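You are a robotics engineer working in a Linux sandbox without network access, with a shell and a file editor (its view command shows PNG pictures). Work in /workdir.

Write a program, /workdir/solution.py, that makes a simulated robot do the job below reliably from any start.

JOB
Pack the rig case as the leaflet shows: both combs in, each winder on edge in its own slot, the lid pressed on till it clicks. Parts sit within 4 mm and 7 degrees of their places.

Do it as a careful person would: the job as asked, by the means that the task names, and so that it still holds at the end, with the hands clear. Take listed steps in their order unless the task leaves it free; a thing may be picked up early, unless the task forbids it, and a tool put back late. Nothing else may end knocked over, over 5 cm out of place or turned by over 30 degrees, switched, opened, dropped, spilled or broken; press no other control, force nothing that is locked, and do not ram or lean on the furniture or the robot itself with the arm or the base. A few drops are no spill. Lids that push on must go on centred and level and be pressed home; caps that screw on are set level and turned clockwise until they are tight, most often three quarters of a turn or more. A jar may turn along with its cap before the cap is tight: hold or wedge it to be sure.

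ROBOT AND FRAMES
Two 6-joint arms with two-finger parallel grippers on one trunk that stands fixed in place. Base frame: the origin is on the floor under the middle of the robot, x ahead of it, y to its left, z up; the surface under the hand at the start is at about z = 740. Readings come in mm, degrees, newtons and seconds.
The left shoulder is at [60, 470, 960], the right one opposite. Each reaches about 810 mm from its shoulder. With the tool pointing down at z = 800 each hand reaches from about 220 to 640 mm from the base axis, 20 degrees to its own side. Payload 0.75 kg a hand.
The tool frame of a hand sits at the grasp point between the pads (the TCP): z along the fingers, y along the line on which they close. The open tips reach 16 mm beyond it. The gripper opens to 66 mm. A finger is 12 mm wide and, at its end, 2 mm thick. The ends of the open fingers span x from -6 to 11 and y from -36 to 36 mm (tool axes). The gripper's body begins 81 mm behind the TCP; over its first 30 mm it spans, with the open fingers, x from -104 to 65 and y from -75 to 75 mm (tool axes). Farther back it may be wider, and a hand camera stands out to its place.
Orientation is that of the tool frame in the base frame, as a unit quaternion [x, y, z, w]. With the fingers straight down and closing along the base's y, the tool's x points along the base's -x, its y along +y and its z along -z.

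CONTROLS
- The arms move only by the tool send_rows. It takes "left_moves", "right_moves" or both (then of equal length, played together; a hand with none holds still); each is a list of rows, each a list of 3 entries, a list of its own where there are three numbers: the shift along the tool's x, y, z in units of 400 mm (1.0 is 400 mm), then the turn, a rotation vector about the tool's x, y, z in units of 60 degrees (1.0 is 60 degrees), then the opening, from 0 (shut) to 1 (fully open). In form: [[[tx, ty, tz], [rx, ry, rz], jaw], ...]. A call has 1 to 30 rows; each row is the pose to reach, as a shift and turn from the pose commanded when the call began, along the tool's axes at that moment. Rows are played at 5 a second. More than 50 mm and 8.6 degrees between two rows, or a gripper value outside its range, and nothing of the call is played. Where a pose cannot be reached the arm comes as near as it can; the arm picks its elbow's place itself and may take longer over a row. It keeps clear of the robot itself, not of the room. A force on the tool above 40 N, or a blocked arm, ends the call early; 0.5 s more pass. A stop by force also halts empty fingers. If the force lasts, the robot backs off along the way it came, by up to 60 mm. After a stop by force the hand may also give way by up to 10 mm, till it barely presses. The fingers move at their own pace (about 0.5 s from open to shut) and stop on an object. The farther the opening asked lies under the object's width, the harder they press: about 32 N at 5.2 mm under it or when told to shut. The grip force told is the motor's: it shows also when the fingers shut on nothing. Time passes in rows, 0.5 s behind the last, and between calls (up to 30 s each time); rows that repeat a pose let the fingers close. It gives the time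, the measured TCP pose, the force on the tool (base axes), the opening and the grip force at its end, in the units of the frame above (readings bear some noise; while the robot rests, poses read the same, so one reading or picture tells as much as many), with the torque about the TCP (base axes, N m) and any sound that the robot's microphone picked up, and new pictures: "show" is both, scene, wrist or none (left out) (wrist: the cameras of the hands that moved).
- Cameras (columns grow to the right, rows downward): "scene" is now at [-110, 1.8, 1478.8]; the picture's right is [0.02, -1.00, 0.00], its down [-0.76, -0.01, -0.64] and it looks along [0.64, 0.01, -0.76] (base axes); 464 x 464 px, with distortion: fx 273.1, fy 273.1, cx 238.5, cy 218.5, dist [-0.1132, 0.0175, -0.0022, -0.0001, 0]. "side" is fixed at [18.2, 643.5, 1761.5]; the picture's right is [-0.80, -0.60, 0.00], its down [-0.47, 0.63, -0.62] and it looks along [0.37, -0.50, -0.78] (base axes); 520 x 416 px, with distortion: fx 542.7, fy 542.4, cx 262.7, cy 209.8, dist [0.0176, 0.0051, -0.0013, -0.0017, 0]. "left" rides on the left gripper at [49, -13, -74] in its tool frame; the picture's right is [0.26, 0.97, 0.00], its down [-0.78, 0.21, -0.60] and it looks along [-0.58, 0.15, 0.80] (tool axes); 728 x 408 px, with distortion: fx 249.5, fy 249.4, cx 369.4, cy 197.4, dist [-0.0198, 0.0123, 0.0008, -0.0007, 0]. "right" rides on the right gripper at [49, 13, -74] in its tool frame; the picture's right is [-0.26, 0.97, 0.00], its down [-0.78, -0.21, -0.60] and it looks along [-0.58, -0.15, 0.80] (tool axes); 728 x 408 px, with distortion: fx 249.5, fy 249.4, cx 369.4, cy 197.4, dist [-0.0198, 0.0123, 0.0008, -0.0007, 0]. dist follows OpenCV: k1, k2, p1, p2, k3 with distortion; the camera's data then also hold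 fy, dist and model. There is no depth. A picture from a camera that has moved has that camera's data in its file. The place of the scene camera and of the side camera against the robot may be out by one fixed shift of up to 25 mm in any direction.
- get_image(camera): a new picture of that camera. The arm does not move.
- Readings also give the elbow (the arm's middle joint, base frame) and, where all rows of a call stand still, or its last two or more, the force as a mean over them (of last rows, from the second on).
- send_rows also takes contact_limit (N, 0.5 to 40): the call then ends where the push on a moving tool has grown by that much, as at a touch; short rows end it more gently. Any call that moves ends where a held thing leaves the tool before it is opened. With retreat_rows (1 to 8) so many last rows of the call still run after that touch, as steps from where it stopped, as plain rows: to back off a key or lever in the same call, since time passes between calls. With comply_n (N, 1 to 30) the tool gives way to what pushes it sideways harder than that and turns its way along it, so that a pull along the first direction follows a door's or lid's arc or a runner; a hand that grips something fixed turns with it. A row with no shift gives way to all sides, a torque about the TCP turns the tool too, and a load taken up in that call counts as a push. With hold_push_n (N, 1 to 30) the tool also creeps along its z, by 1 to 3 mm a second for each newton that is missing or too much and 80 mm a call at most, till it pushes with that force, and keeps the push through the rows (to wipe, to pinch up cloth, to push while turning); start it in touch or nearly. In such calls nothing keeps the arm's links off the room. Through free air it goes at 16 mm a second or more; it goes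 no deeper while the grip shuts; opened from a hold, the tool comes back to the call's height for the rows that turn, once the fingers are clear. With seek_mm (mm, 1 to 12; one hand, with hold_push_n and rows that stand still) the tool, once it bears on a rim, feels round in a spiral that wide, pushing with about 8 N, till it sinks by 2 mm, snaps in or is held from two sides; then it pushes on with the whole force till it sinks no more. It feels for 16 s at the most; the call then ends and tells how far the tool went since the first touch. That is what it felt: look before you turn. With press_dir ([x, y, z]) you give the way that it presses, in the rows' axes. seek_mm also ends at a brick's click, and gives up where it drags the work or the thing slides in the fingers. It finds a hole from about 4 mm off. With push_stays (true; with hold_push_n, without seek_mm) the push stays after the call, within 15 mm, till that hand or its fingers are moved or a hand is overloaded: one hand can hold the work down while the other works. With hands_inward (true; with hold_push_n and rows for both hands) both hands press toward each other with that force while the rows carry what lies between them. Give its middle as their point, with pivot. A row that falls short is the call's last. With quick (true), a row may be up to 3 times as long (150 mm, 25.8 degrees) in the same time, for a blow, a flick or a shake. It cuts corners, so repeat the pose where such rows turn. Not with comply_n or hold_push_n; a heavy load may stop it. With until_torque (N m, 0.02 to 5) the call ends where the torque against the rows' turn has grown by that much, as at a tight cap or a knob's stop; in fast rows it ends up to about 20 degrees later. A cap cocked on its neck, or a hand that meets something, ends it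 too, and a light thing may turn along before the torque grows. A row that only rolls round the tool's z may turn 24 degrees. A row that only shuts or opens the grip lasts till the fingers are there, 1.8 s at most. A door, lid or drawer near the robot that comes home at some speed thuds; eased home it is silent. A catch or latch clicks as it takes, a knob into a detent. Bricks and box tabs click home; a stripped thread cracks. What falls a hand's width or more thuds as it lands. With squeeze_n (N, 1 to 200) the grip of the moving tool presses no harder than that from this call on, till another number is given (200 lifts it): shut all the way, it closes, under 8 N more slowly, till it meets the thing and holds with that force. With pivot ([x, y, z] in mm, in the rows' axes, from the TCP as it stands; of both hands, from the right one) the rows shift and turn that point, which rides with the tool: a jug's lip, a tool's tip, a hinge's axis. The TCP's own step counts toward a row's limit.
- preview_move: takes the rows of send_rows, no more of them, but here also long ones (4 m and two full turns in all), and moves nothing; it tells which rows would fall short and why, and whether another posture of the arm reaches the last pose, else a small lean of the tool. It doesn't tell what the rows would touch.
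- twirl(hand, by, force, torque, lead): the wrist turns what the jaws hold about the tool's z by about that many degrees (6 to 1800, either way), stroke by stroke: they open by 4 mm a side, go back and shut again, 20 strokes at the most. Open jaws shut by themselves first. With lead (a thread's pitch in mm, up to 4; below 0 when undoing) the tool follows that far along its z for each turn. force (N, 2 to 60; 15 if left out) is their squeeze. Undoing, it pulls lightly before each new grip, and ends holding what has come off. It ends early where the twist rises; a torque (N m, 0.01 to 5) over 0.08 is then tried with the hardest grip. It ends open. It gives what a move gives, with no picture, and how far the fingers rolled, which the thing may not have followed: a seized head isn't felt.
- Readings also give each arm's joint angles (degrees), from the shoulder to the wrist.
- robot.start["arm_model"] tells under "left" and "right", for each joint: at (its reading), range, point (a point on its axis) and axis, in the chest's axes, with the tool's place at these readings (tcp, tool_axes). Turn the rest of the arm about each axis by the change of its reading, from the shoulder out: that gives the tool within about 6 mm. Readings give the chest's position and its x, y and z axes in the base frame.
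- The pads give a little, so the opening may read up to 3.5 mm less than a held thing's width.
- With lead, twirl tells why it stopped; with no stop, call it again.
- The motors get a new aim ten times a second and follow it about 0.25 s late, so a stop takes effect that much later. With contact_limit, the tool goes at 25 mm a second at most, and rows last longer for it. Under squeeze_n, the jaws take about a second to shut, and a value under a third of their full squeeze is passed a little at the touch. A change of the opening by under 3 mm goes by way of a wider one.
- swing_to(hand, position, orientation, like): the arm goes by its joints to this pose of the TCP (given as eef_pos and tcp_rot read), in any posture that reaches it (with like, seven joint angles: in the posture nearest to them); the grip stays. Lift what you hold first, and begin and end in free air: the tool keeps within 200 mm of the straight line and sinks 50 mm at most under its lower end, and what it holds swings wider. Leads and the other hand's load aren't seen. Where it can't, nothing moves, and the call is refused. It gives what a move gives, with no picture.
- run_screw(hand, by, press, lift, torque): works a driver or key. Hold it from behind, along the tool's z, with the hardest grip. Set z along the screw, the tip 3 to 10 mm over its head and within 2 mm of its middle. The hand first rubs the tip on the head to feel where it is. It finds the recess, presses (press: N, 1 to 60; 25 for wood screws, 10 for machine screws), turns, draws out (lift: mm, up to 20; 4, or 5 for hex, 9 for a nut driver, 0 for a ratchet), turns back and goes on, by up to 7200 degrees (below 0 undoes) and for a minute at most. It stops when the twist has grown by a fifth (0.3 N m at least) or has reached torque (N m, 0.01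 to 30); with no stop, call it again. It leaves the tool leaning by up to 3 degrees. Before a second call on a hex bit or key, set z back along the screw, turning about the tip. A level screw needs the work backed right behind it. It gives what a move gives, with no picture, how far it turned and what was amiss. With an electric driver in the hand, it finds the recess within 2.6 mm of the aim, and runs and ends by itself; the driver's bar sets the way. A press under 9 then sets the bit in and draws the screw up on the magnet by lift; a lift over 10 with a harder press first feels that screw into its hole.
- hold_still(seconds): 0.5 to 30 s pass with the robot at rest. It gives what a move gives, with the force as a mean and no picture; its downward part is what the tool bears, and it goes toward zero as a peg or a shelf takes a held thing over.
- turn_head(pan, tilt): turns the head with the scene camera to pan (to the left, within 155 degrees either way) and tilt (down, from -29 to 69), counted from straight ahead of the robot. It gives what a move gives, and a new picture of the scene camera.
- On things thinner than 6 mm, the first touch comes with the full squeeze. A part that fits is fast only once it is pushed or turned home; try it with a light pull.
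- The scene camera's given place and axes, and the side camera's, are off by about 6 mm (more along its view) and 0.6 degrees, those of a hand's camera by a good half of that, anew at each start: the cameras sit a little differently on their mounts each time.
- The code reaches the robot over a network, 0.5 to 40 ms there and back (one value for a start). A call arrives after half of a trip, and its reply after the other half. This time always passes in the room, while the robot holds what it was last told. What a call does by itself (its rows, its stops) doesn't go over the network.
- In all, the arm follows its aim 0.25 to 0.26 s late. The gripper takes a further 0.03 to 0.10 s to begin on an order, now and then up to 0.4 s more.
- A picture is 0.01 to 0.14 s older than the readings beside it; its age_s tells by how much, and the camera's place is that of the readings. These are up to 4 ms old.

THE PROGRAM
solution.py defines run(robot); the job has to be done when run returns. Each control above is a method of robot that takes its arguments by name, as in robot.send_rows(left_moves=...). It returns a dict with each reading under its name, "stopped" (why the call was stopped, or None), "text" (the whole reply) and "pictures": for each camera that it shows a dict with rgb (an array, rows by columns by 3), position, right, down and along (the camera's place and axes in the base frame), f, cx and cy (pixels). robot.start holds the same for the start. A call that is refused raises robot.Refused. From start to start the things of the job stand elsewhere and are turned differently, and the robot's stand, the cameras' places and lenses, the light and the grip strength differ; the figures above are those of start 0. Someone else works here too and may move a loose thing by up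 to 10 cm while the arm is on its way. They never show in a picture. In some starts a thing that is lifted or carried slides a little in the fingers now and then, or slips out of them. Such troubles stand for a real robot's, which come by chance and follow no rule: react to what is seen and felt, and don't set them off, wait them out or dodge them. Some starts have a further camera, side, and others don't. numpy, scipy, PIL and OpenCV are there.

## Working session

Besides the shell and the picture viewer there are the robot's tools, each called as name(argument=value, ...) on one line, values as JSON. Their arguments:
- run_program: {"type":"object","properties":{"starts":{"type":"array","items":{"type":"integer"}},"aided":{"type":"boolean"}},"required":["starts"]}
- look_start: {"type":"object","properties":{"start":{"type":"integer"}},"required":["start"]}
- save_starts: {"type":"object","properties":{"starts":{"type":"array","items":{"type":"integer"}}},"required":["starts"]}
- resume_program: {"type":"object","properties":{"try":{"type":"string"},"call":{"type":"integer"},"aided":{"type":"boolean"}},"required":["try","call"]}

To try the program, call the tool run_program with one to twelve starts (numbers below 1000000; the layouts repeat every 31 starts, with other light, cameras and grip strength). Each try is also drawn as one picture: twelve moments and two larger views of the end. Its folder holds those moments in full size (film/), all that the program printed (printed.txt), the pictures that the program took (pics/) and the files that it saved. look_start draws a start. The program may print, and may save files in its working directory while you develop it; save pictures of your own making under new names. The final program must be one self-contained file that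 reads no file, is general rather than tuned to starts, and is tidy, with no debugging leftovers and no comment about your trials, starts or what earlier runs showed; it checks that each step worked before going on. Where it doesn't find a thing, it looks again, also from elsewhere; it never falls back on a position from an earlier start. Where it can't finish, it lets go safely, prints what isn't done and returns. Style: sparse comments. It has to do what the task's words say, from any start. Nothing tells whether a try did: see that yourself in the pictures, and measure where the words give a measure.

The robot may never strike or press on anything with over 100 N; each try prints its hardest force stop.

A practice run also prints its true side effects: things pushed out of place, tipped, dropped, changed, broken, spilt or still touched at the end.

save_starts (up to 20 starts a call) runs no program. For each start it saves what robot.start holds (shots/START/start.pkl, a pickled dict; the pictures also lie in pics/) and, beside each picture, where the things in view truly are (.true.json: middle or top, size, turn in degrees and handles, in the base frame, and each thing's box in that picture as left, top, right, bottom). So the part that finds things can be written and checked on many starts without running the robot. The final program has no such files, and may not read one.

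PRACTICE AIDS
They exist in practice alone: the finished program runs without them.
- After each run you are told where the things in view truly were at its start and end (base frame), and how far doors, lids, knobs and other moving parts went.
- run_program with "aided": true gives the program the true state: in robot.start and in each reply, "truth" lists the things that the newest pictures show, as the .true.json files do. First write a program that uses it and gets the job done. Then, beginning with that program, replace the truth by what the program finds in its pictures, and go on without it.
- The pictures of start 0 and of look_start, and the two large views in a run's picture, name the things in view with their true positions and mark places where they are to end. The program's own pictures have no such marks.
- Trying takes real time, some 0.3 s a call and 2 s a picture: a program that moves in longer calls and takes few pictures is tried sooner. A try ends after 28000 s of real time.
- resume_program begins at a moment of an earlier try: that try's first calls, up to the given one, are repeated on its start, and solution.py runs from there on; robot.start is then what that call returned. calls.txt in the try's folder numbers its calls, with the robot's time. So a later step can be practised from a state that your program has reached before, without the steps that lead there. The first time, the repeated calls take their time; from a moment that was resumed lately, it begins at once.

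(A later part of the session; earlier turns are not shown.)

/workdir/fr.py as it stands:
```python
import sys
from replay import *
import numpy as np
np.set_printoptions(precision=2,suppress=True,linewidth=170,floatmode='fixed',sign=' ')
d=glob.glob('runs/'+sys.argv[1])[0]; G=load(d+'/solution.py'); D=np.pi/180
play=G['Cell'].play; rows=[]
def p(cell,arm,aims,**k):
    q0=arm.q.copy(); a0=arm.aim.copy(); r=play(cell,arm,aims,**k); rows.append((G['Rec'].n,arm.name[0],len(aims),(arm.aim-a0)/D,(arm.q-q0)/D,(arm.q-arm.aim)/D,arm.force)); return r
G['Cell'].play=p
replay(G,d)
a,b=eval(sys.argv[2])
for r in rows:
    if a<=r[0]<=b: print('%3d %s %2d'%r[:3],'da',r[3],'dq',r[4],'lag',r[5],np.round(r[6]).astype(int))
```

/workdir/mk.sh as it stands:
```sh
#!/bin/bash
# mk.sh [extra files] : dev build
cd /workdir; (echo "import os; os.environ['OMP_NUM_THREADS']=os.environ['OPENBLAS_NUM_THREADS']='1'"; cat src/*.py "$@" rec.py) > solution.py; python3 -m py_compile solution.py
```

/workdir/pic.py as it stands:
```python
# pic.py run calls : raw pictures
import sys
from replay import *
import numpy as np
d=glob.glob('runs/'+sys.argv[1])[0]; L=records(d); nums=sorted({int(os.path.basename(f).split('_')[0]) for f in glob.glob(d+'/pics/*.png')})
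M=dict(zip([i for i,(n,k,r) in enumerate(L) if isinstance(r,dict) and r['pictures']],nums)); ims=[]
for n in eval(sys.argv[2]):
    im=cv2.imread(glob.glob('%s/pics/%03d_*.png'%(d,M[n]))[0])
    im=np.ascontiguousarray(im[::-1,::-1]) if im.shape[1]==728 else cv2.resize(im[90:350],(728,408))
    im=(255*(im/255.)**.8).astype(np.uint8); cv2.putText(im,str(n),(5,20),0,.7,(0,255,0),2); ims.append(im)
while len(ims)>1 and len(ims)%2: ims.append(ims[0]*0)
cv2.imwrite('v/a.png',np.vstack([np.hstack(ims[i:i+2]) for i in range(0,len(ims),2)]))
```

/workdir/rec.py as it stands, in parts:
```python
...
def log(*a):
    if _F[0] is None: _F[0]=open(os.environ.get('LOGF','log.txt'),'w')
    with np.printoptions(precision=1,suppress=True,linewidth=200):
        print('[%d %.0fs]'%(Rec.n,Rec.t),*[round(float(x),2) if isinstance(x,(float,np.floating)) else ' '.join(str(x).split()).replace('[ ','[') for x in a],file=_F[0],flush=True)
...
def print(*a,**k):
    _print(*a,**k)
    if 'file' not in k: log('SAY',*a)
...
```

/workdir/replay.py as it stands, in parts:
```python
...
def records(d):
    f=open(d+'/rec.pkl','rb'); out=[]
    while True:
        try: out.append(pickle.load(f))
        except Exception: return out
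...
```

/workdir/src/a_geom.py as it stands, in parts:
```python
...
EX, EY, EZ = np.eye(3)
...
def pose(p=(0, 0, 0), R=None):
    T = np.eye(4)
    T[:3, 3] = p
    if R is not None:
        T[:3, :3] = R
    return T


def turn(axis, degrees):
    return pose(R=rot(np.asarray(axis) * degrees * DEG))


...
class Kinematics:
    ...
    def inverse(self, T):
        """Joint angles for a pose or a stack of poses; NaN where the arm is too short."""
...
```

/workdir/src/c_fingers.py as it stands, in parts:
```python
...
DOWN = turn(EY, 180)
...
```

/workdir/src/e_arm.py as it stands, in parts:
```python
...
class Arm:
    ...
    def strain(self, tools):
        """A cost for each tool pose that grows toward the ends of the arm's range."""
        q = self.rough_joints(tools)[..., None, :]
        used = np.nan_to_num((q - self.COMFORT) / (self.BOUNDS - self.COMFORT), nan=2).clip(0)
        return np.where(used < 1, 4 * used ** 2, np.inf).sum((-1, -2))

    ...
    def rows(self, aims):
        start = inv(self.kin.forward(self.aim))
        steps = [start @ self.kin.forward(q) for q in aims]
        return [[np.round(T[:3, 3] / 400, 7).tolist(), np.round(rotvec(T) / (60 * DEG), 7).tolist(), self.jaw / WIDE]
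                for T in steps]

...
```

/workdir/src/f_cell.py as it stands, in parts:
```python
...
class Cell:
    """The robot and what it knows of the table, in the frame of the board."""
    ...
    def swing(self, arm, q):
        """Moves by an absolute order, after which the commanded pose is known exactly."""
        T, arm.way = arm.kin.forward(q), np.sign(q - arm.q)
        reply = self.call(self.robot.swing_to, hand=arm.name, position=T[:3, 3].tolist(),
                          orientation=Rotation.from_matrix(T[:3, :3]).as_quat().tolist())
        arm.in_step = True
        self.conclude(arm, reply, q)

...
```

run_program(starts=[12,20,18,25,16,29], aided=true)

```text
start 12: the program ran to its end; ended at 681 s after 471 calls; force stops 0; side effects: none; picture: runs/012_start12/film.png
truly, at the start (base frame, mm): slotted comb middle [247.0, -225.0, 755.0], turned 179.0 degrees; long red winder middle [424.0, 207.0, 767.0], turned -90.0 degrees; long yellow winder middle [470.0, 207.0, 767.0], turned -90.0 degrees; long blue winder middle [297.0, 220.0, 767.0], turned 75.0 degrees; long orange winder middle [516.0, 207.0, 767.0], turned -90.0 degrees; long green winder middle [260.0, -21.0, 755.0], turned -89.0 degrees; slotted comb middle [314.0, -171.0, 760.0], turned 0.0 degrees; short blue winder middle [578.0, 243.0, 767.0], turned 34.0 degrees; short green winder middle [576.0, 17.0, 767.0], turned 66.0 degrees; short orange winder middle [412.0, 85.0, 767.0], turned -90.0 degrees; short red winder middle [366.0, 85.0, 767.0], turned -90.0 degrees; short yellow winder middle [458.0, 85.0, 767.0], turned -90.0 degrees; case lid middle [410.0, -438.0, 777.0], turned 21.0 degrees; case kit board middle [432.0, -105.0, 750.0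], turned -90.0 degrees; rig case middle [457.0, -105.0, 764.0], turned -90.0 degrees
truly, at the end (base frame, mm): slotted comb middle [457.0, -174.0, 764.0], turned 90.0 degrees; long red winder middle [406.0, -60.0, 774.0], turned -90.0 degrees; long yellow winder middle [432.0, -59.0, 774.0], turned -89.0 degrees; long blue winder middle [457.0, -59.0, 774.0], turned -91.0 degrees; long orange winder middle [484.0, -60.0, 774.0], turned -90.0 degrees; long green winder middle [510.0, -59.0, 774.0], turned -90.0 degrees; slotted comb middle [457.0, -59.0, 764.0], turned 90.0 degrees; short blue winder middle [405.0, -175.0, 774.0], turned -90.0 degrees; short green winder middle [431.0, -173.0, 774.0], turned -90.0 degrees; short orange winder middle [457.0, -174.0, 774.0], turned -90.0 degrees; short red winder middle [483.0, -173.0, 774.0], turned -90.0 degrees; short yellow winder middle [509.0, -173.0, 774.0], turned -90.0 degrees; case lid middle [458.0, -104.0, 795.0], turned -90.0 degrees; red boot sock middle [477.0, 444.0, 745.0], its own corners (two of the hem, then the upper outer ends) [[657.0, 401.0, 748.0], [483.0, 528.0, 743.0], [284.0, 428.0, 743.0], [320.0, 365.0, 752.0]], the middle of its top edge [505.0, 433.0, 746.0], 100% lying open; red boot sock middle [477.0, 381.0, 743.0], its own corners (two of the hem, then the upper outer ends) [[658.0, 338.0, 746.0], [483.0, 465.0, 741.0], [282.0, 366.0, 742.0], [320.0, 300.0, 746.0]], the middle of its top edge [505.0, 370.0, 742.0], 100% lying open
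The case is packed and its lid has clicked.

start 20: the program ran to its end; ended at 791 s after 526 calls; force stops 0; side effects: none; picture: runs/012_start20/film.png
truly, at the start (base frame, mm): slotted comb middle [364.0, 51.0, 760.0], turned 0.0 degrees; long red winder middle [651.0, 253.0, 766.0], turned 151.0 degrees; long yellow winder middle [520.0, 257.0, 767.0], turned -90.0 degrees; long blue winder middle [382.0, 257.0, 767.0], turned -90.0 degrees; long orange winder middle [566.0, 257.0, 767.0], turned -90.0 degrees; long green winder middle [428.0, 257.0, 767.0], turned -90.0 degrees; slotted comb middle [364.0, -121.0, 760.0], turned 0.0 degrees; short blue winder middle [554.0, 135.0, 767.0], turned -90.0 degrees; short green winder middle [600.0, 135.0, 767.0], turned -90.0 degrees; short orange winder middle [462.0, 135.0, 767.0], turned -90.0 degrees; short red winder middle [313.0, 228.0, 755.0], turned 87.0 degrees; short yellow winder middle [348.0, 163.0, 767.0], turned -175.0 degrees; case lid middle [477.0, -339.0, 777.0], turned 3.0 degrees; case kit board middle [482.0, -55.0, 750.0], turned -90.0 degrees; rig case middle [507.0, -55.0, 764.0], turned -90.0 degrees
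truly, at the end (base frame, mm): slotted comb middle [507.0, -9.0, 764.0], turned -90.0 degrees; long red winder middle [455.0, -9.0, 774.0], turned 90.0 degrees; long yellow winder middle [481.0, -9.0, 774.0], turned 92.0 degrees; long blue winder middle [507.0, -8.0, 774.0], turned -90.0 degrees; long orange winder middle [534.0, -10.0, 774.0], turned -90.0 degrees; long green winder middle [559.0, -11.0, 774.0], turned -91.0 degrees; slotted comb middle [507.0, -123.0, 764.0], turned 90.0 degrees; short blue winder middle [455.0, -123.0, 774.0], turned -90.0 degrees; short green winder middle [481.0, -123.0, 774.0], turned 89.0 degrees; short orange winder middle [507.0, -123.0, 774.0], turned -91.0 degrees; short red winder middle [533.0, -123.0, 774.0], turned -90.0 degrees; short yellow winder middle [559.0, -122.0, 774.0], turned 90.0 degrees; case lid middle [508.0, -54.0, 795.0], turned 90.0 degrees; red boot sock middle [527.0, 494.0, 745.0], its own corners (two of the hem, then the upper outer ends) [[707.0, 451.0, 748.0], [533.0, 578.0, 743.0], [334.0, 478.0, 743.0], [370.0, 415.0, 752.0]], the middle of its top edge [555.0, 484.0, 746.0], 100% lying open; red boot sock middle [527.0, 431.0, 743.0], its own corners (two of the hem, then the upper outer ends) [[708.0, 388.0, 746.0], [533.0, 515.0, 741.0], [332.0, 416.0, 742.0], [370.0, 350.0, 746.0]], the middle of its top edge [555.0, 420.0, 742.0], 100% lying open
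lid: not where it was
The case is packed and its lid has clicked.

start 18: the program ran to its end; ended at 366 s after 278 calls; force stops 0; side effects: none; picture: runs/012_start18/film.png
truly, at the start (base frame, mm): slotted comb middle [364.0, 151.0, 760.0], turned 0.0 degrees; long red winder middle [474.0, 357.0, 767.0], turned -90.0 degrees; long yellow winder middle [520.0, 357.0, 767.0], turned -90.0 degrees; long blue winder middle [382.0, 357.0, 767.0], turned -90.0 degrees; long orange winder middle [566.0, 357.0, 767.0], turned -90.0 degrees; long green winder middle [338.0, 309.0, 767.0], turned -96.0 degrees; slotted comb middle [305.0, -55.0, 755.0], turned -5.0 degrees; short blue winder middle [616.0, 368.0, 767.0], turned 62.0 degrees; short green winder middle [600.0, 235.0, 767.0], turned -90.0 degrees; short orange winder middle [492.0, 204.0, 767.0], turned 179.0 degrees; short red winder middle [308.0, 146.0, 755.0], turned -91.0 degrees; short yellow winder middle [332.0, 41.0, 767.0], turned 1.0 degrees; case lid middle [492.0, -291.0, 777.0], turned 96.0 degrees; rig case middle [507.0, 45.0, 764.0], turned -90.0 degrees; case kit board middle [482.0, 45.0, 750.0], turned -90.0 degrees; red boot sock middle [527.0, 531.0, 743.0], its own corners (two of the hem, then the upper outer ends) [[708.0, 487.0, 746.0], [533.0, 615.0, 741.0], [333.0, 516.0, 742.0], [370.0, 450.0, 746.0]], the middle of its top edge [555.0, 519.0, 742.0], 100% lying open
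truly, at the end (base frame, mm): slotted comb middle [508.0, 90.0, 764.0], turned -90.0 degrees; long red winder middle [456.0, 90.0, 774.0], turned -90.0 degrees; long yellow winder middle [482.0, 90.0, 774.0], turned -90.0 degrees; long blue winder middle [508.0, 90.0, 774.0], turned -89.0 degrees; long orange winder middle [533.0, 92.0, 774.0], turned 90.0 degrees; long green winder middle [560.0, 90.0, 774.0], turned -90.0 degrees; slotted comb middle [508.0, -25.0, 764.0], turned 90.0 degrees; short blue winder middle [616.0, 368.0, 767.0], turned 62.0 degrees; short green winder middle [600.0, 235.0, 767.0], turned -90.0 degrees; short orange winder middle [492.0, 204.0, 767.0], turned 179.0 degrees; short red winder middle [308.0, 146.0, 755.0], turned -91.0 degrees; short yellow winder middle [332.0, 41.0, 767.0], turned 1.0 degrees; case lid middle [492.0, -291.0, 777.0], turned 96.0 degrees; case kit board middle [482.0, 45.0, 750.0], turned -90.0 degrees; rig case middle [507.0, 45.0, 764.0], turned -90.0 degrees; red boot sock middle [527.0, 531.0, 743.0], its own corners (two of the hem, then the upper outer ends) [[708.0, 487.0, 746.0], [533.0, 615.0, 741.0], [333.0, 516.0, 742.0], [370.0, 450.0, 746.0]], the middle of its top edge [555.0, 519.0, 742.0], 100% lying open
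short yellow winder: out of reach
short yellow winder: row 1 steps farther than a row can; nothing moved
short yellow winder: row 1 steps farther than a row can; nothing moved
short red winder: row 1 steps farther than a row can; nothing moved
short red winder: row 1 steps farther than a row can; nothing moved
short red winder: row 1 steps farther than a row can; nothing moved
short orange winder: row 1 steps farther than a row can; nothing moved
short orange winder: row 1 steps farther than a row can; nothing moved
short orange winder: row 1 steps farther than a row can; nothing moved
short green winder: row 1 steps farther than a row can; nothing moved
short green winder: row 1 steps farther than a row can; nothing moved
short green winder: row 1 steps farther than a row can; nothing moved
short blue winder: row 1 steps farther than a row can; nothing moved
short blue winder: row 1 steps farther than a row can; nothing moved
short blue winder: row 1 steps farther than a row can; nothing moved
short yellow winder: row 1 steps farther than a row can; nothing moved
short yellow winder: row 1 steps farther than a row can; nothing moved
short yellow winder: row 1 steps farther than a row can; nothing moved
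short red winder: row 1 steps farther than a row can; nothing moved
short red winder: row 1 steps farther than a row can; nothing moved
short red winder: row 1 steps farther than a row can; nothing moved
short orange winder: row 1 steps farther than a row can; nothing moved
short orange winder: row 1 steps farther than a row can; nothing moved
short orange winder: row 1 steps farther than a row can; nothing moved
short green winder: row 1 steps farther than a row can; nothing moved
short green winder: row 1 steps farther than a row can; nothing moved
short green winder: row 1 steps farther than a row can; nothing moved
short blue winder: row 1 steps farther than a row can; nothing moved
short blue winder: row 1 steps farther than a row can; nothing moved
short blue winder: row 1 steps farther than a row can; nothing moved
short yellow winder: row 1 steps farther than a row can; nothing moved
short yellow winder: row 1 steps farther than a row can; nothing moved
Stopped: gave up on the short yellow winder. Not in place: short red winder, short orange winder, short yellow winder, short green winder, short blue winder, lid. The lid is not pressed home.

start 25: the program ran to its end; ended at 802 s after 557 calls; force stops 0; side effects: none; picture: runs/012_start25/film.png
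truly, at the start (base frame, mm): slotted comb middle [414.0, 101.0, 760.0], turned 0.0 degrees; long red winder middle [524.0, 307.0, 767.0], turned -90.0 degrees; long yellow winder middle [570.0, 307.0, 767.0], turned -90.0 degrees; long blue winder middle [347.0, 318.0, 755.0], turned -89.0 degrees; long orange winder middle [616.0, 307.0, 767.0], turned -90.0 degrees; long green winder middle [406.0, 291.0, 767.0], turned 103.0 degrees; slotted comb middle [355.0, -23.0, 755.0], turned -175.0 degrees; short blue winder middle [679.0, 104.0, 767.0], turned -111.0 degrees; short green winder middle [678.0, 303.0, 767.0], turned -74.0 degrees; short orange winder middle [512.0, 185.0, 767.0], turned -90.0 degrees; short red winder middle [466.0, 185.0, 767.0], turned -90.0 degrees; short yellow winder middle [558.0, 185.0, 767.0], turned -90.0 degrees; case lid middle [508.0, -284.0, 777.0], turned 50.0 degrees; case kit board middle [532.0, -5.0, 750.0], turned -90.0 degrees; rig case middle [557.0, -5.0, 764.0], turned -90.0 degrees
truly, at the end (base frame, mm): slotted comb middle [557.0, 41.0, 764.0], turned 90.0 degrees; long red winder middle [505.0, 41.0, 774.0], turned 90.0 degrees; long yellow winder middle [532.0, 41.0, 774.0], turned 90.0 degrees; long blue winder middle [558.0, 39.0, 774.0], turned -90.0 degrees; long orange winder middle [584.0, 42.0, 774.0], turned -90.0 degrees; long green winder middle [610.0, 40.0, 774.0], turned 89.0 degrees; slotted comb middle [557.0, -73.0, 764.0], turned -90.0 degrees; short blue winder middle [505.0, -75.0, 774.0], turned -90.0 degrees; short green winder middle [531.0, -72.0, 774.0], turned -91.0 degrees; short orange winder middle [556.0, -73.0, 774.0], turned -90.0 degrees; short red winder middle [583.0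, -71.0, 774.0], turned -90.0 degrees; short yellow winder middle [609.0, -73.0, 774.0], turned -90.0 degrees; case lid middle [558.0, -4.0, 796.0], turned 90.0 degrees; red boot sock middle [577.0, 481.0, 743.0], its own corners (two of the hem, then the upper outer ends) [[758.0, 438.0, 746.0], [583.0, 565.0, 741.0], [382.0, 466.0, 742.0], [420.0, 400.0, 746.0]], the middle of its top edge [605.0, 470.0, 742.0], 100% lying open; red boot sock middle [577.0, 544.0, 745.0], its own corners (two of the hem, then the upper outer ends) [[757.0, 501.0, 748.0], [583.0, 628.0, 743.0], [384.0, 528.0, 743.0], [420.0, 465.0, 752.0]], the middle of its top edge [605.0, 534.0, 746.0], 100% lying open
long orange winder: not seen in the hand
The case is packed and its lid has clicked.

start 16: the program ran to its end; ended at 983 s after 644 calls; force stops 0; side effects: none; picture: runs/012_start16/film.png
truly, at the start (base frame, mm): slotted comb middle [404.0, -40.0, 760.0], turned -166.0 degrees; long red winder middle [524.0, 157.0, 767.0], turned -90.0 degrees; long yellow winder middle [570.0, 157.0, 767.0], turned -90.0 degrees; long blue winder middle [432.0, 157.0, 767.0], turned -90.0 degrees; long orange winder middle [657.0, 186.0, 767.0], turned -15.0 degrees; long green winder middle [478.0, 157.0, 767.0], turned -90.0 degrees; slotted comb middle [398.0, -207.0, 760.0], turned 175.0 degrees; short blue winder middle [662.0, 133.0, 767.0], turned 16.0 degrees; short green winder middle [650.0, 35.0, 767.0], turned -90.0 degrees; short orange winder middle [462.0, 68.0, 767.0], turned -1.0 degrees; short red winder middle [384.0, 129.0, 767.0], turned -120.0 degrees; short yellow winder middle [680.0, -114.0, 767.0], turned 129.0 degrees; case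 lid middle [530.0, -470.0, 777.0], turned 24.0 degrees; case kit board middle [532.0, -155.0, 750.0], turned -90.0 degrees; rig case middle [557.0, -155.0, 764.0], turned -90.0 degrees; red boot sock middle [577.0, 394.0, 745.0], its own corners (two of the hem, then the upper outer ends) [[758.0, 350.0, 748.0], [584.0, 478.0, 743.0], [384.0, 378.0, 743.0], [420.0, 315.0, 752.0]], the middle of its top edge [605.0, 383.0, 746.0], 100% lying open
truly, at the end (base frame, mm): slotted comb middle [557.0, -109.0, 764.0], turned 90.0 degrees; long red winder middle [504.0, -109.0, 774.0], turned -90.0 degrees; long yellow winder middle [530.0, -109.0, 774.0], turned -90.0 degrees; long blue winder middle [557.0, -109.0, 774.0], turned -90.0 degrees; long orange winder middle [583.0, -108.0, 774.0], turned -88.0 degrees; long green winder middle [609.0, -108.0, 774.0], turned -89.0 degrees; slotted comb middle [558.0, -224.0, 764.0], turned -90.0 degrees; short blue winder middle [506.0, -224.0, 774.0], turned -90.0 degrees; short green winder middle [532.0, -224.0, 774.0], turned -90.0 degrees; short orange winder middle [558.0, -224.0, 774.0], turned 90.0 degrees; short red winder middle [584.0, -224.0, 774.0], turned -90.0 degrees; short yellow winder middle [610.0, -225.0, 774.0], turned -90.0 degrees; case lid middle [558.0, -155.0, 796.0], turned -90.0 degrees; red boot sock middle [577.0, 394.0, 745.0], its own corners (two of the hem, then the upper outer ends) [[758.0, 350.0, 748.0], [584.0, 478.0, 743.0], [384.0, 378.0, 743.0], [420.0, 315.0, 752.0]], the middle of its top edge [605.0, 383.0, 746.0], 100% lying open; red boot sock middle [577.0, 331.0, 743.0], its own corners (two of the hem, then the upper outer ends) [[758.0, 287.0, 746.0], [583.0, 415.0, 741.0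], [383.0, 316.0, 742.0], [420.0, 250.0, 746.0]], the middle of its top edge [605.0, 319.0, 742.0], 100% lying open
long orange winder: not seen in the hand
short orange winder: does not go in
The case is packed and its lid has clicked.

start 29: the program ran to its end; ended at 841 s after 560 calls; force stops 0; side effects: none; picture: runs/012_start29/film.png
truly, at the start (base frame, mm): slotted comb middle [394.0, 71.0, 760.0], turned -141.0 degrees; long red winder middle [524.0, 307.0, 767.0], turned -90.0 degrees; long yellow winder middle [570.0, 307.0, 767.0], turned -90.0 degrees; long blue winder middle [597.0, 329.0, 767.0], turned -91.0 degrees; long orange winder middle [714.0, 337.0, 764.0], turned -162.0 degrees; long green winder middle [478.0, 307.0, 767.0], turned -90.0 degrees; slotted comb middle [400.0, -81.0, 760.0], turned -24.0 degrees; short blue winder middle [604.0, 185.0, 767.0], turned -90.0 degrees; short green winder middle [688.0, 236.0, 767.0], turned 82.0 degrees; short orange winder middle [512.0, 185.0, 767.0], turned -90.0 degrees; short red winder middle [376.0, 213.0, 767.0], turned -2.0 degrees; short yellow winder middle [659.0, 62.0, 767.0], turned -98.0 degrees; case lid middle [503.0, -319.0, 777.0], turned 115.0 degrees; case kit board middle [532.0, -5.0, 750.0], turned -90.0 degrees; rig case middle [557.0, -5.0, 764.0], turned -90.0 degrees
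truly, at the end (base frame, mm): slotted comb middle [558.0, 40.0, 764.0], turned -90.0 degrees; long red winder middle [506.0, 39.0, 774.0], turned -90.0 degrees; long yellow winder middle [531.0, 41.0, 774.0], turned -90.0 degrees; long blue winder middle [558.0, 39.0, 774.0], turned -90.0 degrees; long orange winder middle [584.0, 41.0, 774.0], turned 90.0 degrees; long green winder middle [610.0, 39.0, 774.0], turned -90.0 degrees; slotted comb middle [556.0, -74.0, 764.0], turned -90.0 degrees; short blue winder middle [505.0, -73.0, 774.0], turned -91.0 degrees; short green winder middle [530.0, -74.0, 774.0], turned 90.0 degrees; short orange winder middle [557.0, -73.0, 774.0], turned -90.0 degrees; short red winder middle [582.0, -73.0, 774.0], turned -90.0 degrees; short yellow winder middle [609.0, -74.0, 774.0], turned -90.0 degrees; case lid middle [557.0, -4.0, 796.0], turned -90.0 degrees; red boot sock middle [577.0, 481.0, 743.0], its own corners (two of the hem, then the upper outer ends) [[758.0, 438.0, 746.0], [583.0, 565.0, 741.0], [382.0, 466.0, 742.0], [420.0, 400.0, 746.0]], the middle of its top edge [605.0, 470.0, 742.0], 100% lying open; red boot sock middle [577.0, 544.0, 745.0], its own corners (two of the hem, then the upper outer ends) [[757.0, 501.0, 748.0], [583.0, 628.0, 743.0], [384.0, 528.0, 743.0], [420.0, 465.0, 752.0]], the middle of its top edge [605.0, 534.0, 746.0], 100% lying open
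The case is packed and its lid has clicked.
```

```bash
cd /workdir; cat > lg.sh <<'E'
#!/bin/bash
# lg.sh run from to
awk -F'[[ ]' -v a=$2 -v b=$3 '($2>=a&&$2<=b)' runs/$1/log.txt | grep -v "follow case" | sed 's/ winder//; s/moved \[[^]]*\]//; s/corr \[[^]]*\]//; s/ [0-9]*s\]/]/; s/  */ /g' | cut -c1-${4:-170}
E
chmod +x lg.sh; for s in 12 25 29; do grep -n "PLAN lid" runs/012_start$s/log.txt | tail -1 | cut -c1-200; done; ./lg.sh 012_start25 505 560; ./lg.sh 012_start18 262 282 | head -20
```

```text
470:[432 625s] PLAN lid at [-47.6 -332.4 27.6] right home cost 0.03 face 0 pad [0. 0. 16.2] pitch 16.0 skew [0. 0. 0.] goal [0.5 0.6 43.1] lean 0.01
540:[512 728s] PLAN lid at [-49. -279.6 25.5] right home cost 4.21 face 0 pad [-12. 0. 16.2] pitch 40.0 skew [0. 0. 0.] goal [-0.3 -0.1 43. ] lean 0.03
562:[513 758s] PLAN lid at [-53.8 -314.9 26.1] right home cost 2.67 face 0 pad [12. 0. 16.2] pitch 48.0 skew [0. 0. 0.] goal [-0.4 -0.8 43.1] lean 0.02
[507] look right n 382 share 0.78 w 65.9
[507] follow comb False 42 0.47 est-true [-0.3 -1. 0.5] yaw -0.2 tilt 0.1/0
[507] confirm short red 83 0.72
[507] confirm short orange 108 0.83
[507] confirm short yellow 77 0.73
[509] look right n 271 share 0.75 w 65.9
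[509] follow comb False 16 0.5 est-true [0.1 -0.3 0.4] yaw -0.3 tilt 0.1/0
[509] confirm short green 108 0.93
[509] confirm short blue 82 0.67
[512] look left n 398 share 0.75 w 65.9
[512] confirm short blue 105 0.87
[512] PLAN lid at [-49. -279.6 25.5] right home cost 4.21 face 0 pad [-12. 0. 16.2] pitch 40.0 skew [0. 0. 0.] goal [-0.3 -0.1 43. ] lean 0.03
[515] look right n 522 share 0.95 w 65.9
[515] follow lid True 635 0.79 est-true [-0.1 -0.1 -0.1] yaw -0.2 tilt 0.2/0
[519] look right n 309 share 0.95 w 28.0
[519] follow lid True 485 0.71 est-true [-0.2 -0.5 0.2] yaw -0.2 tilt 0.1/0
[521] grasp off [-0.1 1.2 2.5 0.6 -1. 0.3]
[524] look right n 427 share 0.93 w 11.2
[524] follow lid True 466 0.81 est-true [0. -0.4 0.3] yaw 0.5 tilt 0.2/0
[526] look right n 433 share 0.97 w 11.2
[526] follow comb False 14 1.0 est-true [-0.3 -0.6 0.5] yaw -0.2 tilt 0.1/0
[526] follow lid True 528 0.84 est-true [-0.3 -0.4 0.4] yaw -0.2 tilt 0.5/0
[527] aligned off [-1.8 -0.4 18.8 -0.4 0. 0.1]
[528] look right n 418 share 0.97 w 11.2
[528] follow comb False 16 0.94 est-true [-0.3 -0.6 0.5] yaw -0.2 tilt 0.1/0
[528] follow lid True 510 0.81 est-true [-0.4 -0.6 0.4] yaw -0.0 tilt 0.4/0
[528] p 0.0 f 2.0 w 0 off [-2.2 -0.4 18.4 -0.4 0. 0.1]
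[529] p 0.0 f 1.6 w 0 off [-2.1 -0.6 14.6 -0.5 0.1 -0.1]
[530] p 0.0 f -0.5 w 0 off [-0.3 -0.6 8.3 -0.5 0.3 0. ]
[531] p 0.3 f 0.1 w 0 off [0.9 0.2 7.2 -0.5 0.4 -0. ]
[532] p 1.9 f 1.0 w 0 off [1.1 0.2 7.2 -0.5 0.3 -0. ]
[533] p 1.2 f 1.0 w 0 off [0.8 -0.2 5.3 -0.5 0.3 -0. ]
[534] p 1.7 f 2.4 w 0 off [0.1 0.5 2.5 -0.5 0.4 0.1]
[535] p 3.7 f 5.1 w 0 off [0.4 1. 1.8 -0.4 0.3 0. ]
[538] look right n 334 share 0.86 w 65.9
[538] follow lid True 469 0.75 est-true [-0.6 0.2 -0.4] yaw -0.0 tilt 0.7/0
[538] released off [-0.3 0.3 0.6 0.5 -0.4 0. ]
[542] press 4.0 [-0.5 -0.1 10.4]
[543] press 4.3 [-0.6 -0.2 6.3]
[544] press 7.5 [-0. 0.2 6.1]
[545] EXTRA heard snap
[545] press 8.7 [0.8 0.9 6. ]
[546] press 11.6 [1.7 1.7 6. ]
[547] press 14.8 [2.6 2.2 6. ]
[548] press 16.4 [3.3 3.1 6. ]
[549] press 17.8 [4.3 4.1 6. ]
[550] press 20.3 [5.1 4.8 6. ]
[553] look right n 443 share 0.86 w 65.9
[553] follow comb False 35 0.44 est-true [-1.3 -0.6 0.5] yaw -0.2 tilt 0.1/0
[553] confirm lid 319 0.60
[556] look left n 232 share 0.82 w 65.9
[556] follow comb False 11 0.46 est-true [-1. -0.6 0.5] yaw -0.2 tilt 0.1/0
[556] confirm lid 366 0.84
[556] SAY The case is packed and its lid has clicked.
[557] cpu 46.34 {'locate': 3.2, 'track': 12.5, 'move': 1.2, 'look': 6.4, 'plan_move': 9.0, 'follow': 7.0}
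[262] REFUSED send_rows row 1 steps farther than a row can; nothing moved
[262] SAY short yellow: row 1 steps farther than a row can; nothing moved
[263] REFUSED send_rows row 1 steps farther than a row can; nothing moved
[263] SAY short yellow: row 1 steps farther than a row can; nothing moved
[264] REFUSED send_rows row 1 steps farther than a row can; nothing moved
[264] SAY short red: row 1 steps farther than a row can; nothing moved
[265] REFUSED send_rows row 1 steps farther than a row can; nothing moved
[265] SAY short red: row 1 steps farther than a row can; nothing moved
[266] REFUSED send_rows row 1 steps farther than a row can; nothing moved
[266] SAY short red: row 1 steps farther than a row can; nothing moved
[267] REFUSED send_rows row 1 steps farther than a row can; nothing moved
[267] SAY short orange: row 1 steps farther than a row can; nothing moved
[268] REFUSED send_rows row 1 steps farther than a row can; nothing moved
[268] SAY short orange: row 1 steps farther than a row can; nothing moved
[269] REFUSED send_rows row 1 steps farther than a row can; nothing moved
[269] SAY short orange: row 1 steps farther than a row can; nothing moved
[270] REFUSED send_rows row 1 steps farther than a row can; nothing moved
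[270] SAY short green: row 1 steps farther than a row can; nothing moved
[271] REFUSED send_rows row 1 steps farther than a row can; nothing moved
[271] SAY short green: row 1 steps farther than a row can; nothing moved
```

View /workdir/runs/012_start25/film.png

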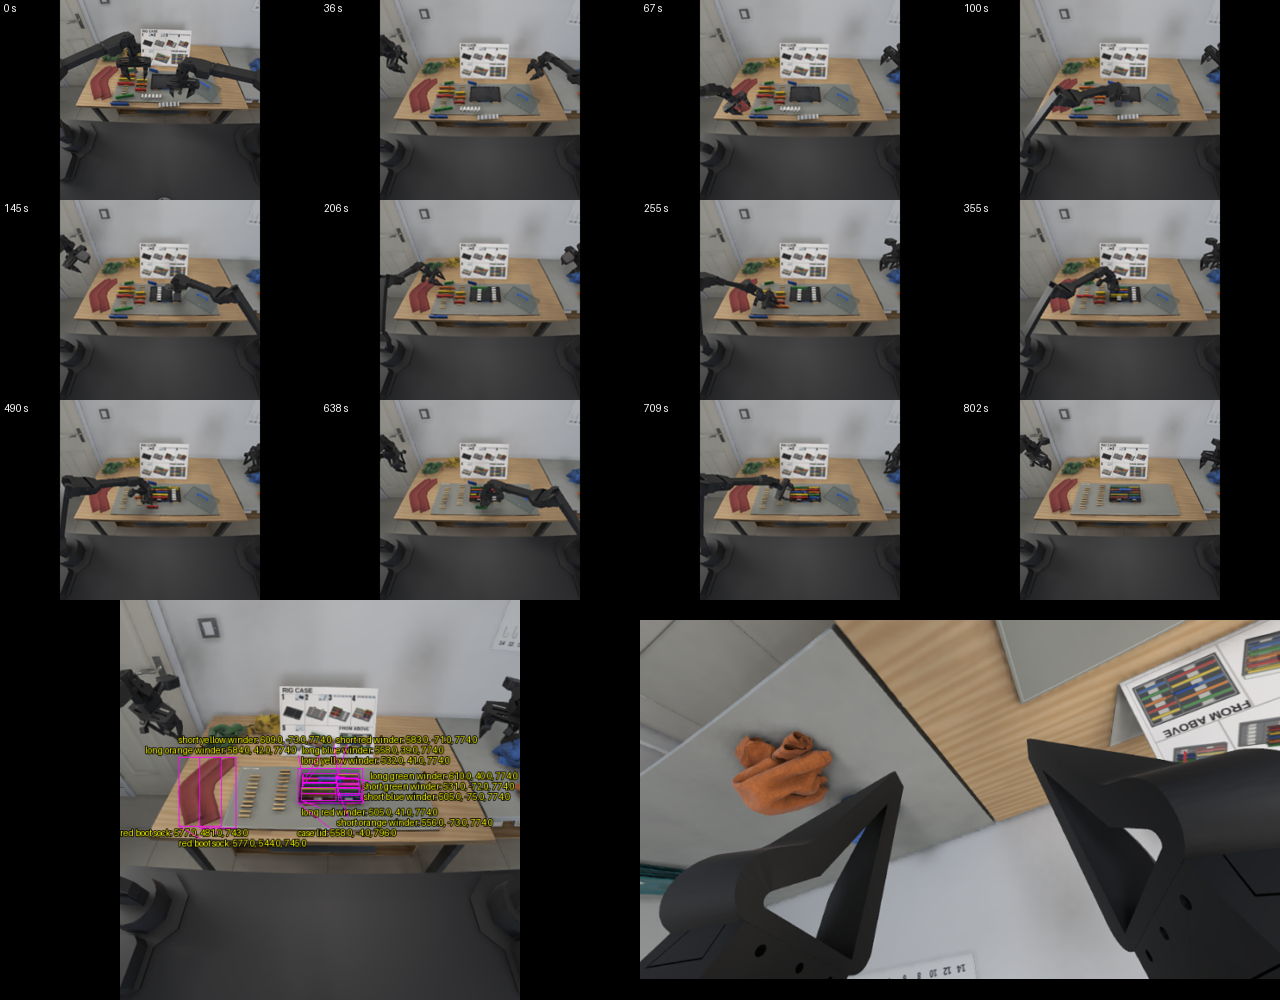

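```bash
cd /workdir && for s in 12 20 16 29; do echo == $s; grep -h "press\|EXTRA" runs/012_start$s/log.txt | sed 's/ [0-9]*s\]/]/; s/  */ /g' | tr '\n' ' '; echo; done; python3 - <<'E'
from replay import *
for s in (12,25):
    L=records(f'runs/012_start{s}')
    for i,(n,k,r) in enumerate(L):
        if isinstance(r,dict) and r.get('heard'): print(i,r['text'][-700:] if s==25 else r['heard'])
    for i,(n,k,r) in list(enumerate(L))[-25:]:
        if isinstance(r,dict) and r['pictures']:
            print(i,[t for t in r['truth'] if 'lid' in t['name']])
E
./lg.sh 012_start18 228 247
```

```text
== 12
[461] press 4.2 [0.9 1.4 11.9] [462] press 3.8 [0.3 0.8 7.4] [463] press 3.8 [0.7 1.2 4.6] [464] press 8.4 [1.4 1.3 2.3] [465] EXTRA heard snap [465] press 14.0 [1. 1.3 1.3] [466] press 19.4 [1.1 1.3 1.2] [467] press 22.3 [1.1 1.4 1.2] 
== 20
[516] press 3.5 [0.3 -0. 11.2] [517] press 3.3 [0.6 0. 6.9] [518] press 4.4 [0.9 0.4 3.5] [519] press 11.0 [1.2 0.6 1.9] [520] EXTRA heard snap [520] press 14.2 [1.5 0.7 1.6] [521] press 17.8 [1.6 0.8 1.5] [522] press 21.0 [1.9 1.5 1.7] 
== 16
[628] EXTRA heard snap [635] press 3.8 [0.1 0.7 10.4] [636] press 4.0 [-0.7 0.4 4.1] [637] press 4.2 [-0.7 0.1 2. ] [638] press 9.7 [-0.5 0.2 1.8] [639] press 16.4 [-0.3 0.2 1.7] [640] press 20.2 [-0.2 0.3 1.6] 
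== 29
[543] press 4.0 [-0. 0.1 11.1] [544] press 4.5 [-0.7 -0. 6.7] [545] press 5.1 [-0.4 0.6 5. ] [546] press 9.0 [0.1 1. 4.8] [547] EXTRA heard snap [547] press 9.9 [1.1 2. 4.8] [548] press 14.6 [2. 2.8 4.8] [549] press 15.9 [3.1 3.5 4.7] [550] press 18.2 [3.4 4.1 4.7] [551] press 20.3 [4. 4.5 4.7] 
465 snap
457 [{'name': 'case lid', 'centre': [458.0, -105.0, 796.0], 'size': [239.0, 153.0, 50.0], 'yaw': -90.0, 'tilt': 0, 'foot_top_z': [771.0, 821.0]}]
470 [{'name': 'case lid', 'centre': [458.0, -104.0, 795.0], 'size': [239.0, 153.0, 50.0], 'yaw': -90.0, 'tilt': 0, 'foot_top_z': [770.0, 820.0]}]
545 0, -0.5, 1.0]
left_ft_torque: [-0.02, -0.02, 0.0]
left_grip_width: 65.9
left_grip_force: 0.0
left_joint angles: [0.2, -0.8, 0.0, 88.4, -0.2, 75.2, 77.5]
left_elbow: [115.1, 469.9, 1261.1]
right_eef_pos: [532.3, -8.1, 812.3]
right_tcp_rot: [-0.35, 0.902, 0.101, 0.233]
right_ft_force: [-3.0, -1.7, 8.7]
right_ft_torque: [-0.33, 0.31, -0.01]
right_grip_width: 0.0
right_grip_force: 24.5
right_joint angles: [44.3, 54.7, 0.0, 54.5, 0.2, 41.5, 1.8]
right_elbow: [260.1, -274.8, 1084.8]
right joints allow a turn about the tool's z of: [170.0, -170.0]
chest position: [-0.2, -0.1, 960.1]
chest axes: [[1.0, 0.0, 0.0002], [0.0, 1.0, 0.0001], [-0.0002, -0.0001, 1.0]]
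head pan, tilt: [0.0, 48.0]
heard: snap
538 [{'name': 'case lid', 'centre': [557.0, -5.0, 796.0], 'size': [239.0, 153.0, 50.0], 'yaw': 90.0, 'tilt': 0, 'foot_top_z': [771.0, 821.0]}]
553 [{'name': 'case lid', 'centre': [558.0, -4.0, 796.0], 'size': [239.0, 153.0, 50.0], 'yaw': 90.0, 'tilt': 0, 'foot_top_z': [771.0, 821.0]}]
556 [{'name': 'case lid', 'centre': [558.0, -4.0, 796.0], 'size': [239.0, 153.0, 50.0], 'yaw': 90.0, 'tilt': 0, 'foot_top_z': [771.0, 821.0]}]
[228] p 0.1 f 3.4 w 0 off [-0.5 -0.4 15.4 -0.6 0.1 0.6]
[229] p 0.1 f 4.4 w 0 off [-0.9 -0.2 13.9 -0.6 0.1 0.3]
[230] p 0.2 f 3.8 w 0 off [-0.2 0.1 10.5 -0.6 0.1 0.3]
[231] p 0.0 f 4.1 w 0 off [-0.3 1. 4.5 -0.5 0.3 0.3]
[232] p 1.1 f 3.4 w 0 off [-0.1 0.5 0.6 -0.6 0.2 0.2]
[235] look left n 481 share 0.88 w 65.8
[235] follow long red True 122 0.92 est-true [-0.1 0. 0.7] yaw 0.5 tilt 0.7/0
[235] released off [1.2 0.8 0.7 -0.5 0.6 0.4]
[235] PLAN short yellow at [-175.2 -2.6 12.8] right home cost 1.86 face 0 pad [12. 0. 8.] pitch 40.0 skew [0. 0. 0.] goal [52.5 -68.9 22.2] lean 2.08
[238] look right n 538 share 0.88 w 66.0
[238] follow short yellow True 72 0.88 est-true [-0.2 -1.9 -1.2] yaw -0.3 tilt 7.4/0
[239] move right err [3.6 3.5 29.7 0.3 0.4 -2. ] dq*10 [-3.8 -12.9 -38.6 21. 44.8 -27.5] q [76. 53. 60. -42. 71. -90.]
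[242] look right n 633 share 0.91 w 25.0
[242] follow short yellow True 75 0.88 est-true [-0.1 -1.9 -0.5] yaw -0.3 tilt 7.2/0
[243] SAY short yellow: out of reach
[244] move right err [12.9 15. 132.1 2.6 -0.6 -1.6] dq*10 [-9. 63.6 -378.3 10.4 222.4 -184.4] q [75. 57. 18. -40. 98. -113.]
[245] move right err [-134.1 93.7 158.2 -39.9 -7.8 29.7] dq*10 [214.8 169.8 -610.2 -67.7 602.1 -530.3] q [75. 57. 17. -40. 99. -113.]
[246] look right n 438 share 0.77 w 65.8
[246] confirm long red 65 0.79
[247] REFUSED send_rows row 1 steps farther than a row can; nothing moved
[247] SAY short yellow: row 1 steps farther than a row can; nothing moved
```

```bash
cd /workdir && export OMP_NUM_THREADS=1; python3 - <<'E'
from replay import *
L=records(f'runs/012_start18')
for i in range(236,247):
    n,k,r=L[i]; print(i,n,[ (a,len(b)) for a,b in k.items() if 'moves' in a],r['t'],r['stopped'],r['right_eef_pos'],r['right_joint angles'],r['right_elbow'],r['right_ft_force'],[l for l in r['text'].split('\n') if not l.startswith(('left','right','chest','head','t:'))])
E
python3 fr.py 012_start18 "(237,246)" 2>&1 | grep -v winder; python3 pic.py 012_start18 "(238,242)"; ls runs/012_start18/film
```

```text
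236 send_rows [('left_moves', 15)] 347.5 None [466.1, -476.4, 1081.7] [-1.4, -2.5, 0.0, 90.6, 0.9, 74.5, -114.8] [106.9, -471.1, 1262.0] [0.5, -0.2, -0.1] []
237 send_rows [('right_moves', 19)] 351.9 None [316.5, 44.9, 830.5] [76.2, 52.5, 0.0, 59.0, -41.8, 71.3, -91.3] [125.1, -203.9, 1095.0] [-3.2, -16.7, 1.7] []
238 send_rows [('right_moves', 1)] 352.6 None [316.6, 45.7, 830.9] [76.2, 52.6, 0.0, 58.7, -41.8, 71.4, -91.3] [125.9, -202.8, 1095.0] [-3.8, -16.6, 2.8] []
239 send_rows [('right_moves', 6)] 353.7 None [316.4, 41.7, 825.1] [76.2, 52.8, 0.0, 59.7, -42.1, 71.2, -90.1] [126.1, -203.0, 1094.0] [0.1, 2.6, 3.2] []
240 send_rows [('right_moves', 10)] 354.4 None [316.4, 41.4, 824.7] [76.2, 52.8, 0.0, 59.7, -42.1, 71.2, -90.1] [126.1, -203.0, 1094.0] [0.0, 1.4, 3.2] []
241 send_rows [('right_moves', 10)] 355.1 None [316.4, 41.3, 824.3] [76.2, 52.8, 0.0, 59.7, -42.1, 71.2, -90.1] [126.1, -203.0, 1094.0] [0.4, 1.3, 4.8] []
242 send_rows [('right_moves', 1)] 355.8 None [316.4, 41.1, 824.1] [76.2, 52.8, 0.0, 59.8, -42.1, 71.1, -90.1] [126.1, -203.0, 1094.0] [-0.3, 1.0, 3.4] []
243 send_rows [('right_moves', 10)] 356.6 None [316.4, 41.0, 823.8] [76.2, 52.9, 0.0, 59.8, -42.1, 71.1, -90.1] [126.1, -203.0, 1094.0] [0.5, 1.1, 3.5] []
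244 send_rows [('right_moves', 10)] 358.1 None [329.8, 64.6, 1000.4] [75.4, 56.8, 0.0, 17.7, -39.7, 98.3, -113.2] [132.0, -196.0, 1075.1] [-4.5, -12.7, -1.4] []
245 send_rows [('right_moves', 12)] 359.4 None [330.8, 63.6, 1001.7] [75.2, 56.9, 0.0, 17.2, -39.7, 98.7, -113.2] [131.9, -196.1, 1073.9] [-3.7, -11.8, -1.2] []
246 send_rows [('right_moves', 1)] 360.1 None [330.9, 63.6, 1001.7] [75.2, 56.9, 0.0, 17.2, -39.7, 98.7, -113.2] [131.9, -196.1, 1073.9] [-2.6, -10.5, -1.3] []
237 r 19 da [ 76.62  55.02 -30.65 -42.30  -4.09  22.45] dq [ 77.53  55.01 -31.59 -42.71  -3.22  23.52] lag [-0.73 -0.54  1.55  0.42 -0.20  0.60] [ -3 -17   2]
238 r  1 da [ 0.00  0.00  0.00  0.00  0.00  0.00] dq [ 0.03  0.13 -0.31 -0.03  0.14 -0.00] lag [-0.71 -0.41  1.24  0.39 -0.06  0.60] [ -4 -17   3]
239 r  6 da [ 0.07  1.44  6.04 -2.38 -4.66  4.74] dq [-0.02  0.15  0.98 -0.29 -0.23  1.20] lag [-0.80 -1.70 -3.82  2.48  4.37 -2.94] [ 0  3  3]
240 r 10 da [ 0.26  3.47  1.06 -1.42 -3.03  3.72] dq [-0.01  0.02  0.03  0.01  0.00  0.01] lag [-1.07 -5.16 -4.84  3.91  7.40 -6.65] [ 0  1  3]
241 r 10 da [ 0.24  4.97 -0.33 -1.72 -3.03  3.98] dq [ 0.00  0.03  0.02 -0.01 -0.02 -0.03] lag [ -1.31 -10.09  -4.50   5.62  10.41 -10.65] [ 0  1  5]
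242 r  1 da [ 0.00  0.00  0.00  0.00  0.00  0.00] dq [-0.01 -0.03  0.09  0.02 -0.06 -0.01] lag [ -1.32 -10.12  -4.41   5.64  10.35 -10.66] [ 0  1  3]
243 r 10 da [ 0.22  6.42 -3.07 -1.39 -2.10  3.03] dq [-0.00  0.04 -0.01 -0.00  0.01  0.01] lag [ -1.54 -16.51  -1.34   7.03  12.46 -13.69] [ 0  1  4]
244 r 10 da [ -0.91 -21.34  -7.00   8.35  18.13 -19.27] dq [ -0.77   3.94 -42.10   2.41  27.24 -23.08] lag [ -1.41   8.77 -36.45   1.08  21.57 -17.50] [ -4 -13  -1]
245 r 12 da [-22.59 -10.34  24.17   7.71 -38.34  35.87] dq [-0.14  0.11 -0.52  0.05  0.35 -0.00] lag [ 21.03  19.22 -61.14  -6.58  60.25 -53.37] [ -4 -12  -1]
246 r  1 da [ 0.00  0.00  0.00  0.00  0.00  0.00] dq [-0.01  0.00 -0.00 -0.00 -0.01 -0.00] lag [ 21.02  19.22 -61.14  -6.58  60.24 -53.37] [ -3 -10  -1]
00_0s.png
01_17s.png
02_42s.png
03_65s.png
04_89s.png
05_108s.png
06_138s.png
07_170s.png
08_214s.png
09_257s.png
10_318s.png
11_366s.png
```

View /workdir/v/a.png

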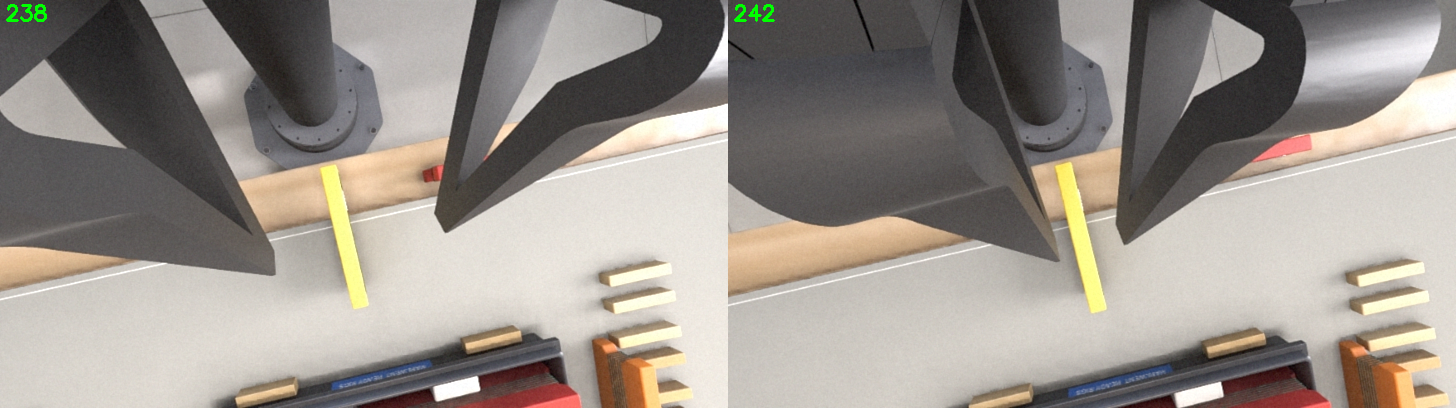

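```bash
cd /workdir && cat > /tmp/x.py <<'E'


def run(robot):
    cell = Cell(robot)
    for arm in cell.arms:
        cell.swing(arm, cell.PARK)
    rng=np.random.default_rng(0); out=[]
    while len(out)<700:
        arm=cell.arms[len(out)%2]
        p=np.array([rng.uniform(235,400),rng.uniform(-200,600)*arm.side,rng.uniform(750,830)])
        T=pose(p)@turn(EZ,rng.uniform(-90,90))@turn(EY,-rng.uniform(0,60))@turn(EZ,rng.uniform(0,360))@DOWN
        if not arm.strain(T)<6: continue
        q=arm.kin.inverse(T)
        path=np.linspace(arm.aim,q,12)[1:]; path[:,1]-=np.sin(np.linspace(0,np.pi,12)[1:])*.3
        r=robot.preview_move(**{arm.name+'_moves':arm.rows(path)})
        out.append((arm.name,T,q,r))
    pickle.dump(out,open('prev.pkl','wb'))
E
./mk.sh /tmp/x.py
```

```text
(no output)
```

run_program(starts=[18], aided=true)

```text
start 18: the program ran to its end; ended at 7 s after 702 calls; force stops 0; side effects: none; picture: runs/013_start18/film.png
truly, at the start (base frame, mm): slotted comb middle [364.0, 151.0, 760.0], turned 0.0 degrees; long red winder middle [474.0, 357.0, 767.0], turned -90.0 degrees; long yellow winder middle [520.0, 357.0, 767.0], turned -90.0 degrees; long blue winder middle [382.0, 357.0, 767.0], turned -90.0 degrees; long orange winder middle [566.0, 357.0, 767.0], turned -90.0 degrees; long green winder middle [338.0, 309.0, 767.0], turned -96.0 degrees; slotted comb middle [305.0, -55.0, 755.0], turned -5.0 degrees; short blue winder middle [616.0, 368.0, 767.0], turned 62.0 degrees; short green winder middle [600.0, 235.0, 767.0], turned -90.0 degrees; short orange winder middle [492.0, 204.0, 767.0], turned 179.0 degrees; short red winder middle [308.0, 146.0, 755.0], turned -91.0 degrees; short yellow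 winder middle [332.0, 41.0, 767.0], turned 1.0 degrees; case lid middle [492.0, -291.0, 777.0], turned 96.0 degrees; rig case middle [507.0, 45.0, 764.0], turned -90.0 degrees; case kit board middle [482.0, 45.0, 750.0], turned -90.0 degrees; red boot sock middle [527.0, 531.0, 743.0], its own corners (two of the hem, then the upper outer ends) [[708.0, 487.0, 746.0], [533.0, 615.0, 741.0], [333.0, 516.0, 742.0], [370.0, 450.0, 746.0]], the middle of its top edge [555.0, 519.0, 742.0], 100% lying open
truly, at the end (base frame, mm): slotted comb middle [364.0, 151.0, 760.0], turned 0.0 degrees; long red winder middle [474.0, 357.0, 767.0], turned -90.0 degrees; long yellow winder middle [520.0, 357.0, 767.0], turned -90.0 degrees; long blue winder middle [382.0, 357.0, 767.0], turned -90.0 degrees; long orange winder middle [566.0, 357.0, 767.0], turned -90.0 degrees; long green winder middle [338.0, 309.0, 767.0], turned -96.0 degrees; slotted comb middle [305.0, -55.0, 755.0], turned -5.0 degrees; short blue winder middle [616.0, 368.0, 767.0], turned 62.0 degrees; short green winder middle [600.0, 235.0, 767.0], turned -90.0 degrees; short orange winder middle [492.0, 204.0, 767.0], turned 179.0 degrees; short red winder middle [308.0, 146.0, 755.0], turned -91.0 degrees; short yellow winder middle [332.0, 41.0, 767.0], turned 1.0 degrees; case lid middle [492.0, -291.0, 777.0], turned 96.0 degrees; red boot sock middle [527.0, 531.0, 743.0], its own corners (two of the hem, then the upper outer ends) [[708.0, 487.0, 746.0], [533.0, 615.0, 741.0], [333.0, 516.0, 742.0], [370.0, 450.0, 746.0]], the middle of its top edge [555.0, 519.0, 742.0], 100% lying open; red boot sock middle [527.0, 594.0, 745.0], its own corners (two of the hem, then the upper outer ends) [[708.0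, 550.0, 748.0], [534.0, 678.0, 743.0], [334.0, 578.0, 743.0], [370.0, 515.0, 752.0]], the middle of its top edge [555.0, 583.0, 746.0], 100% lying open
```

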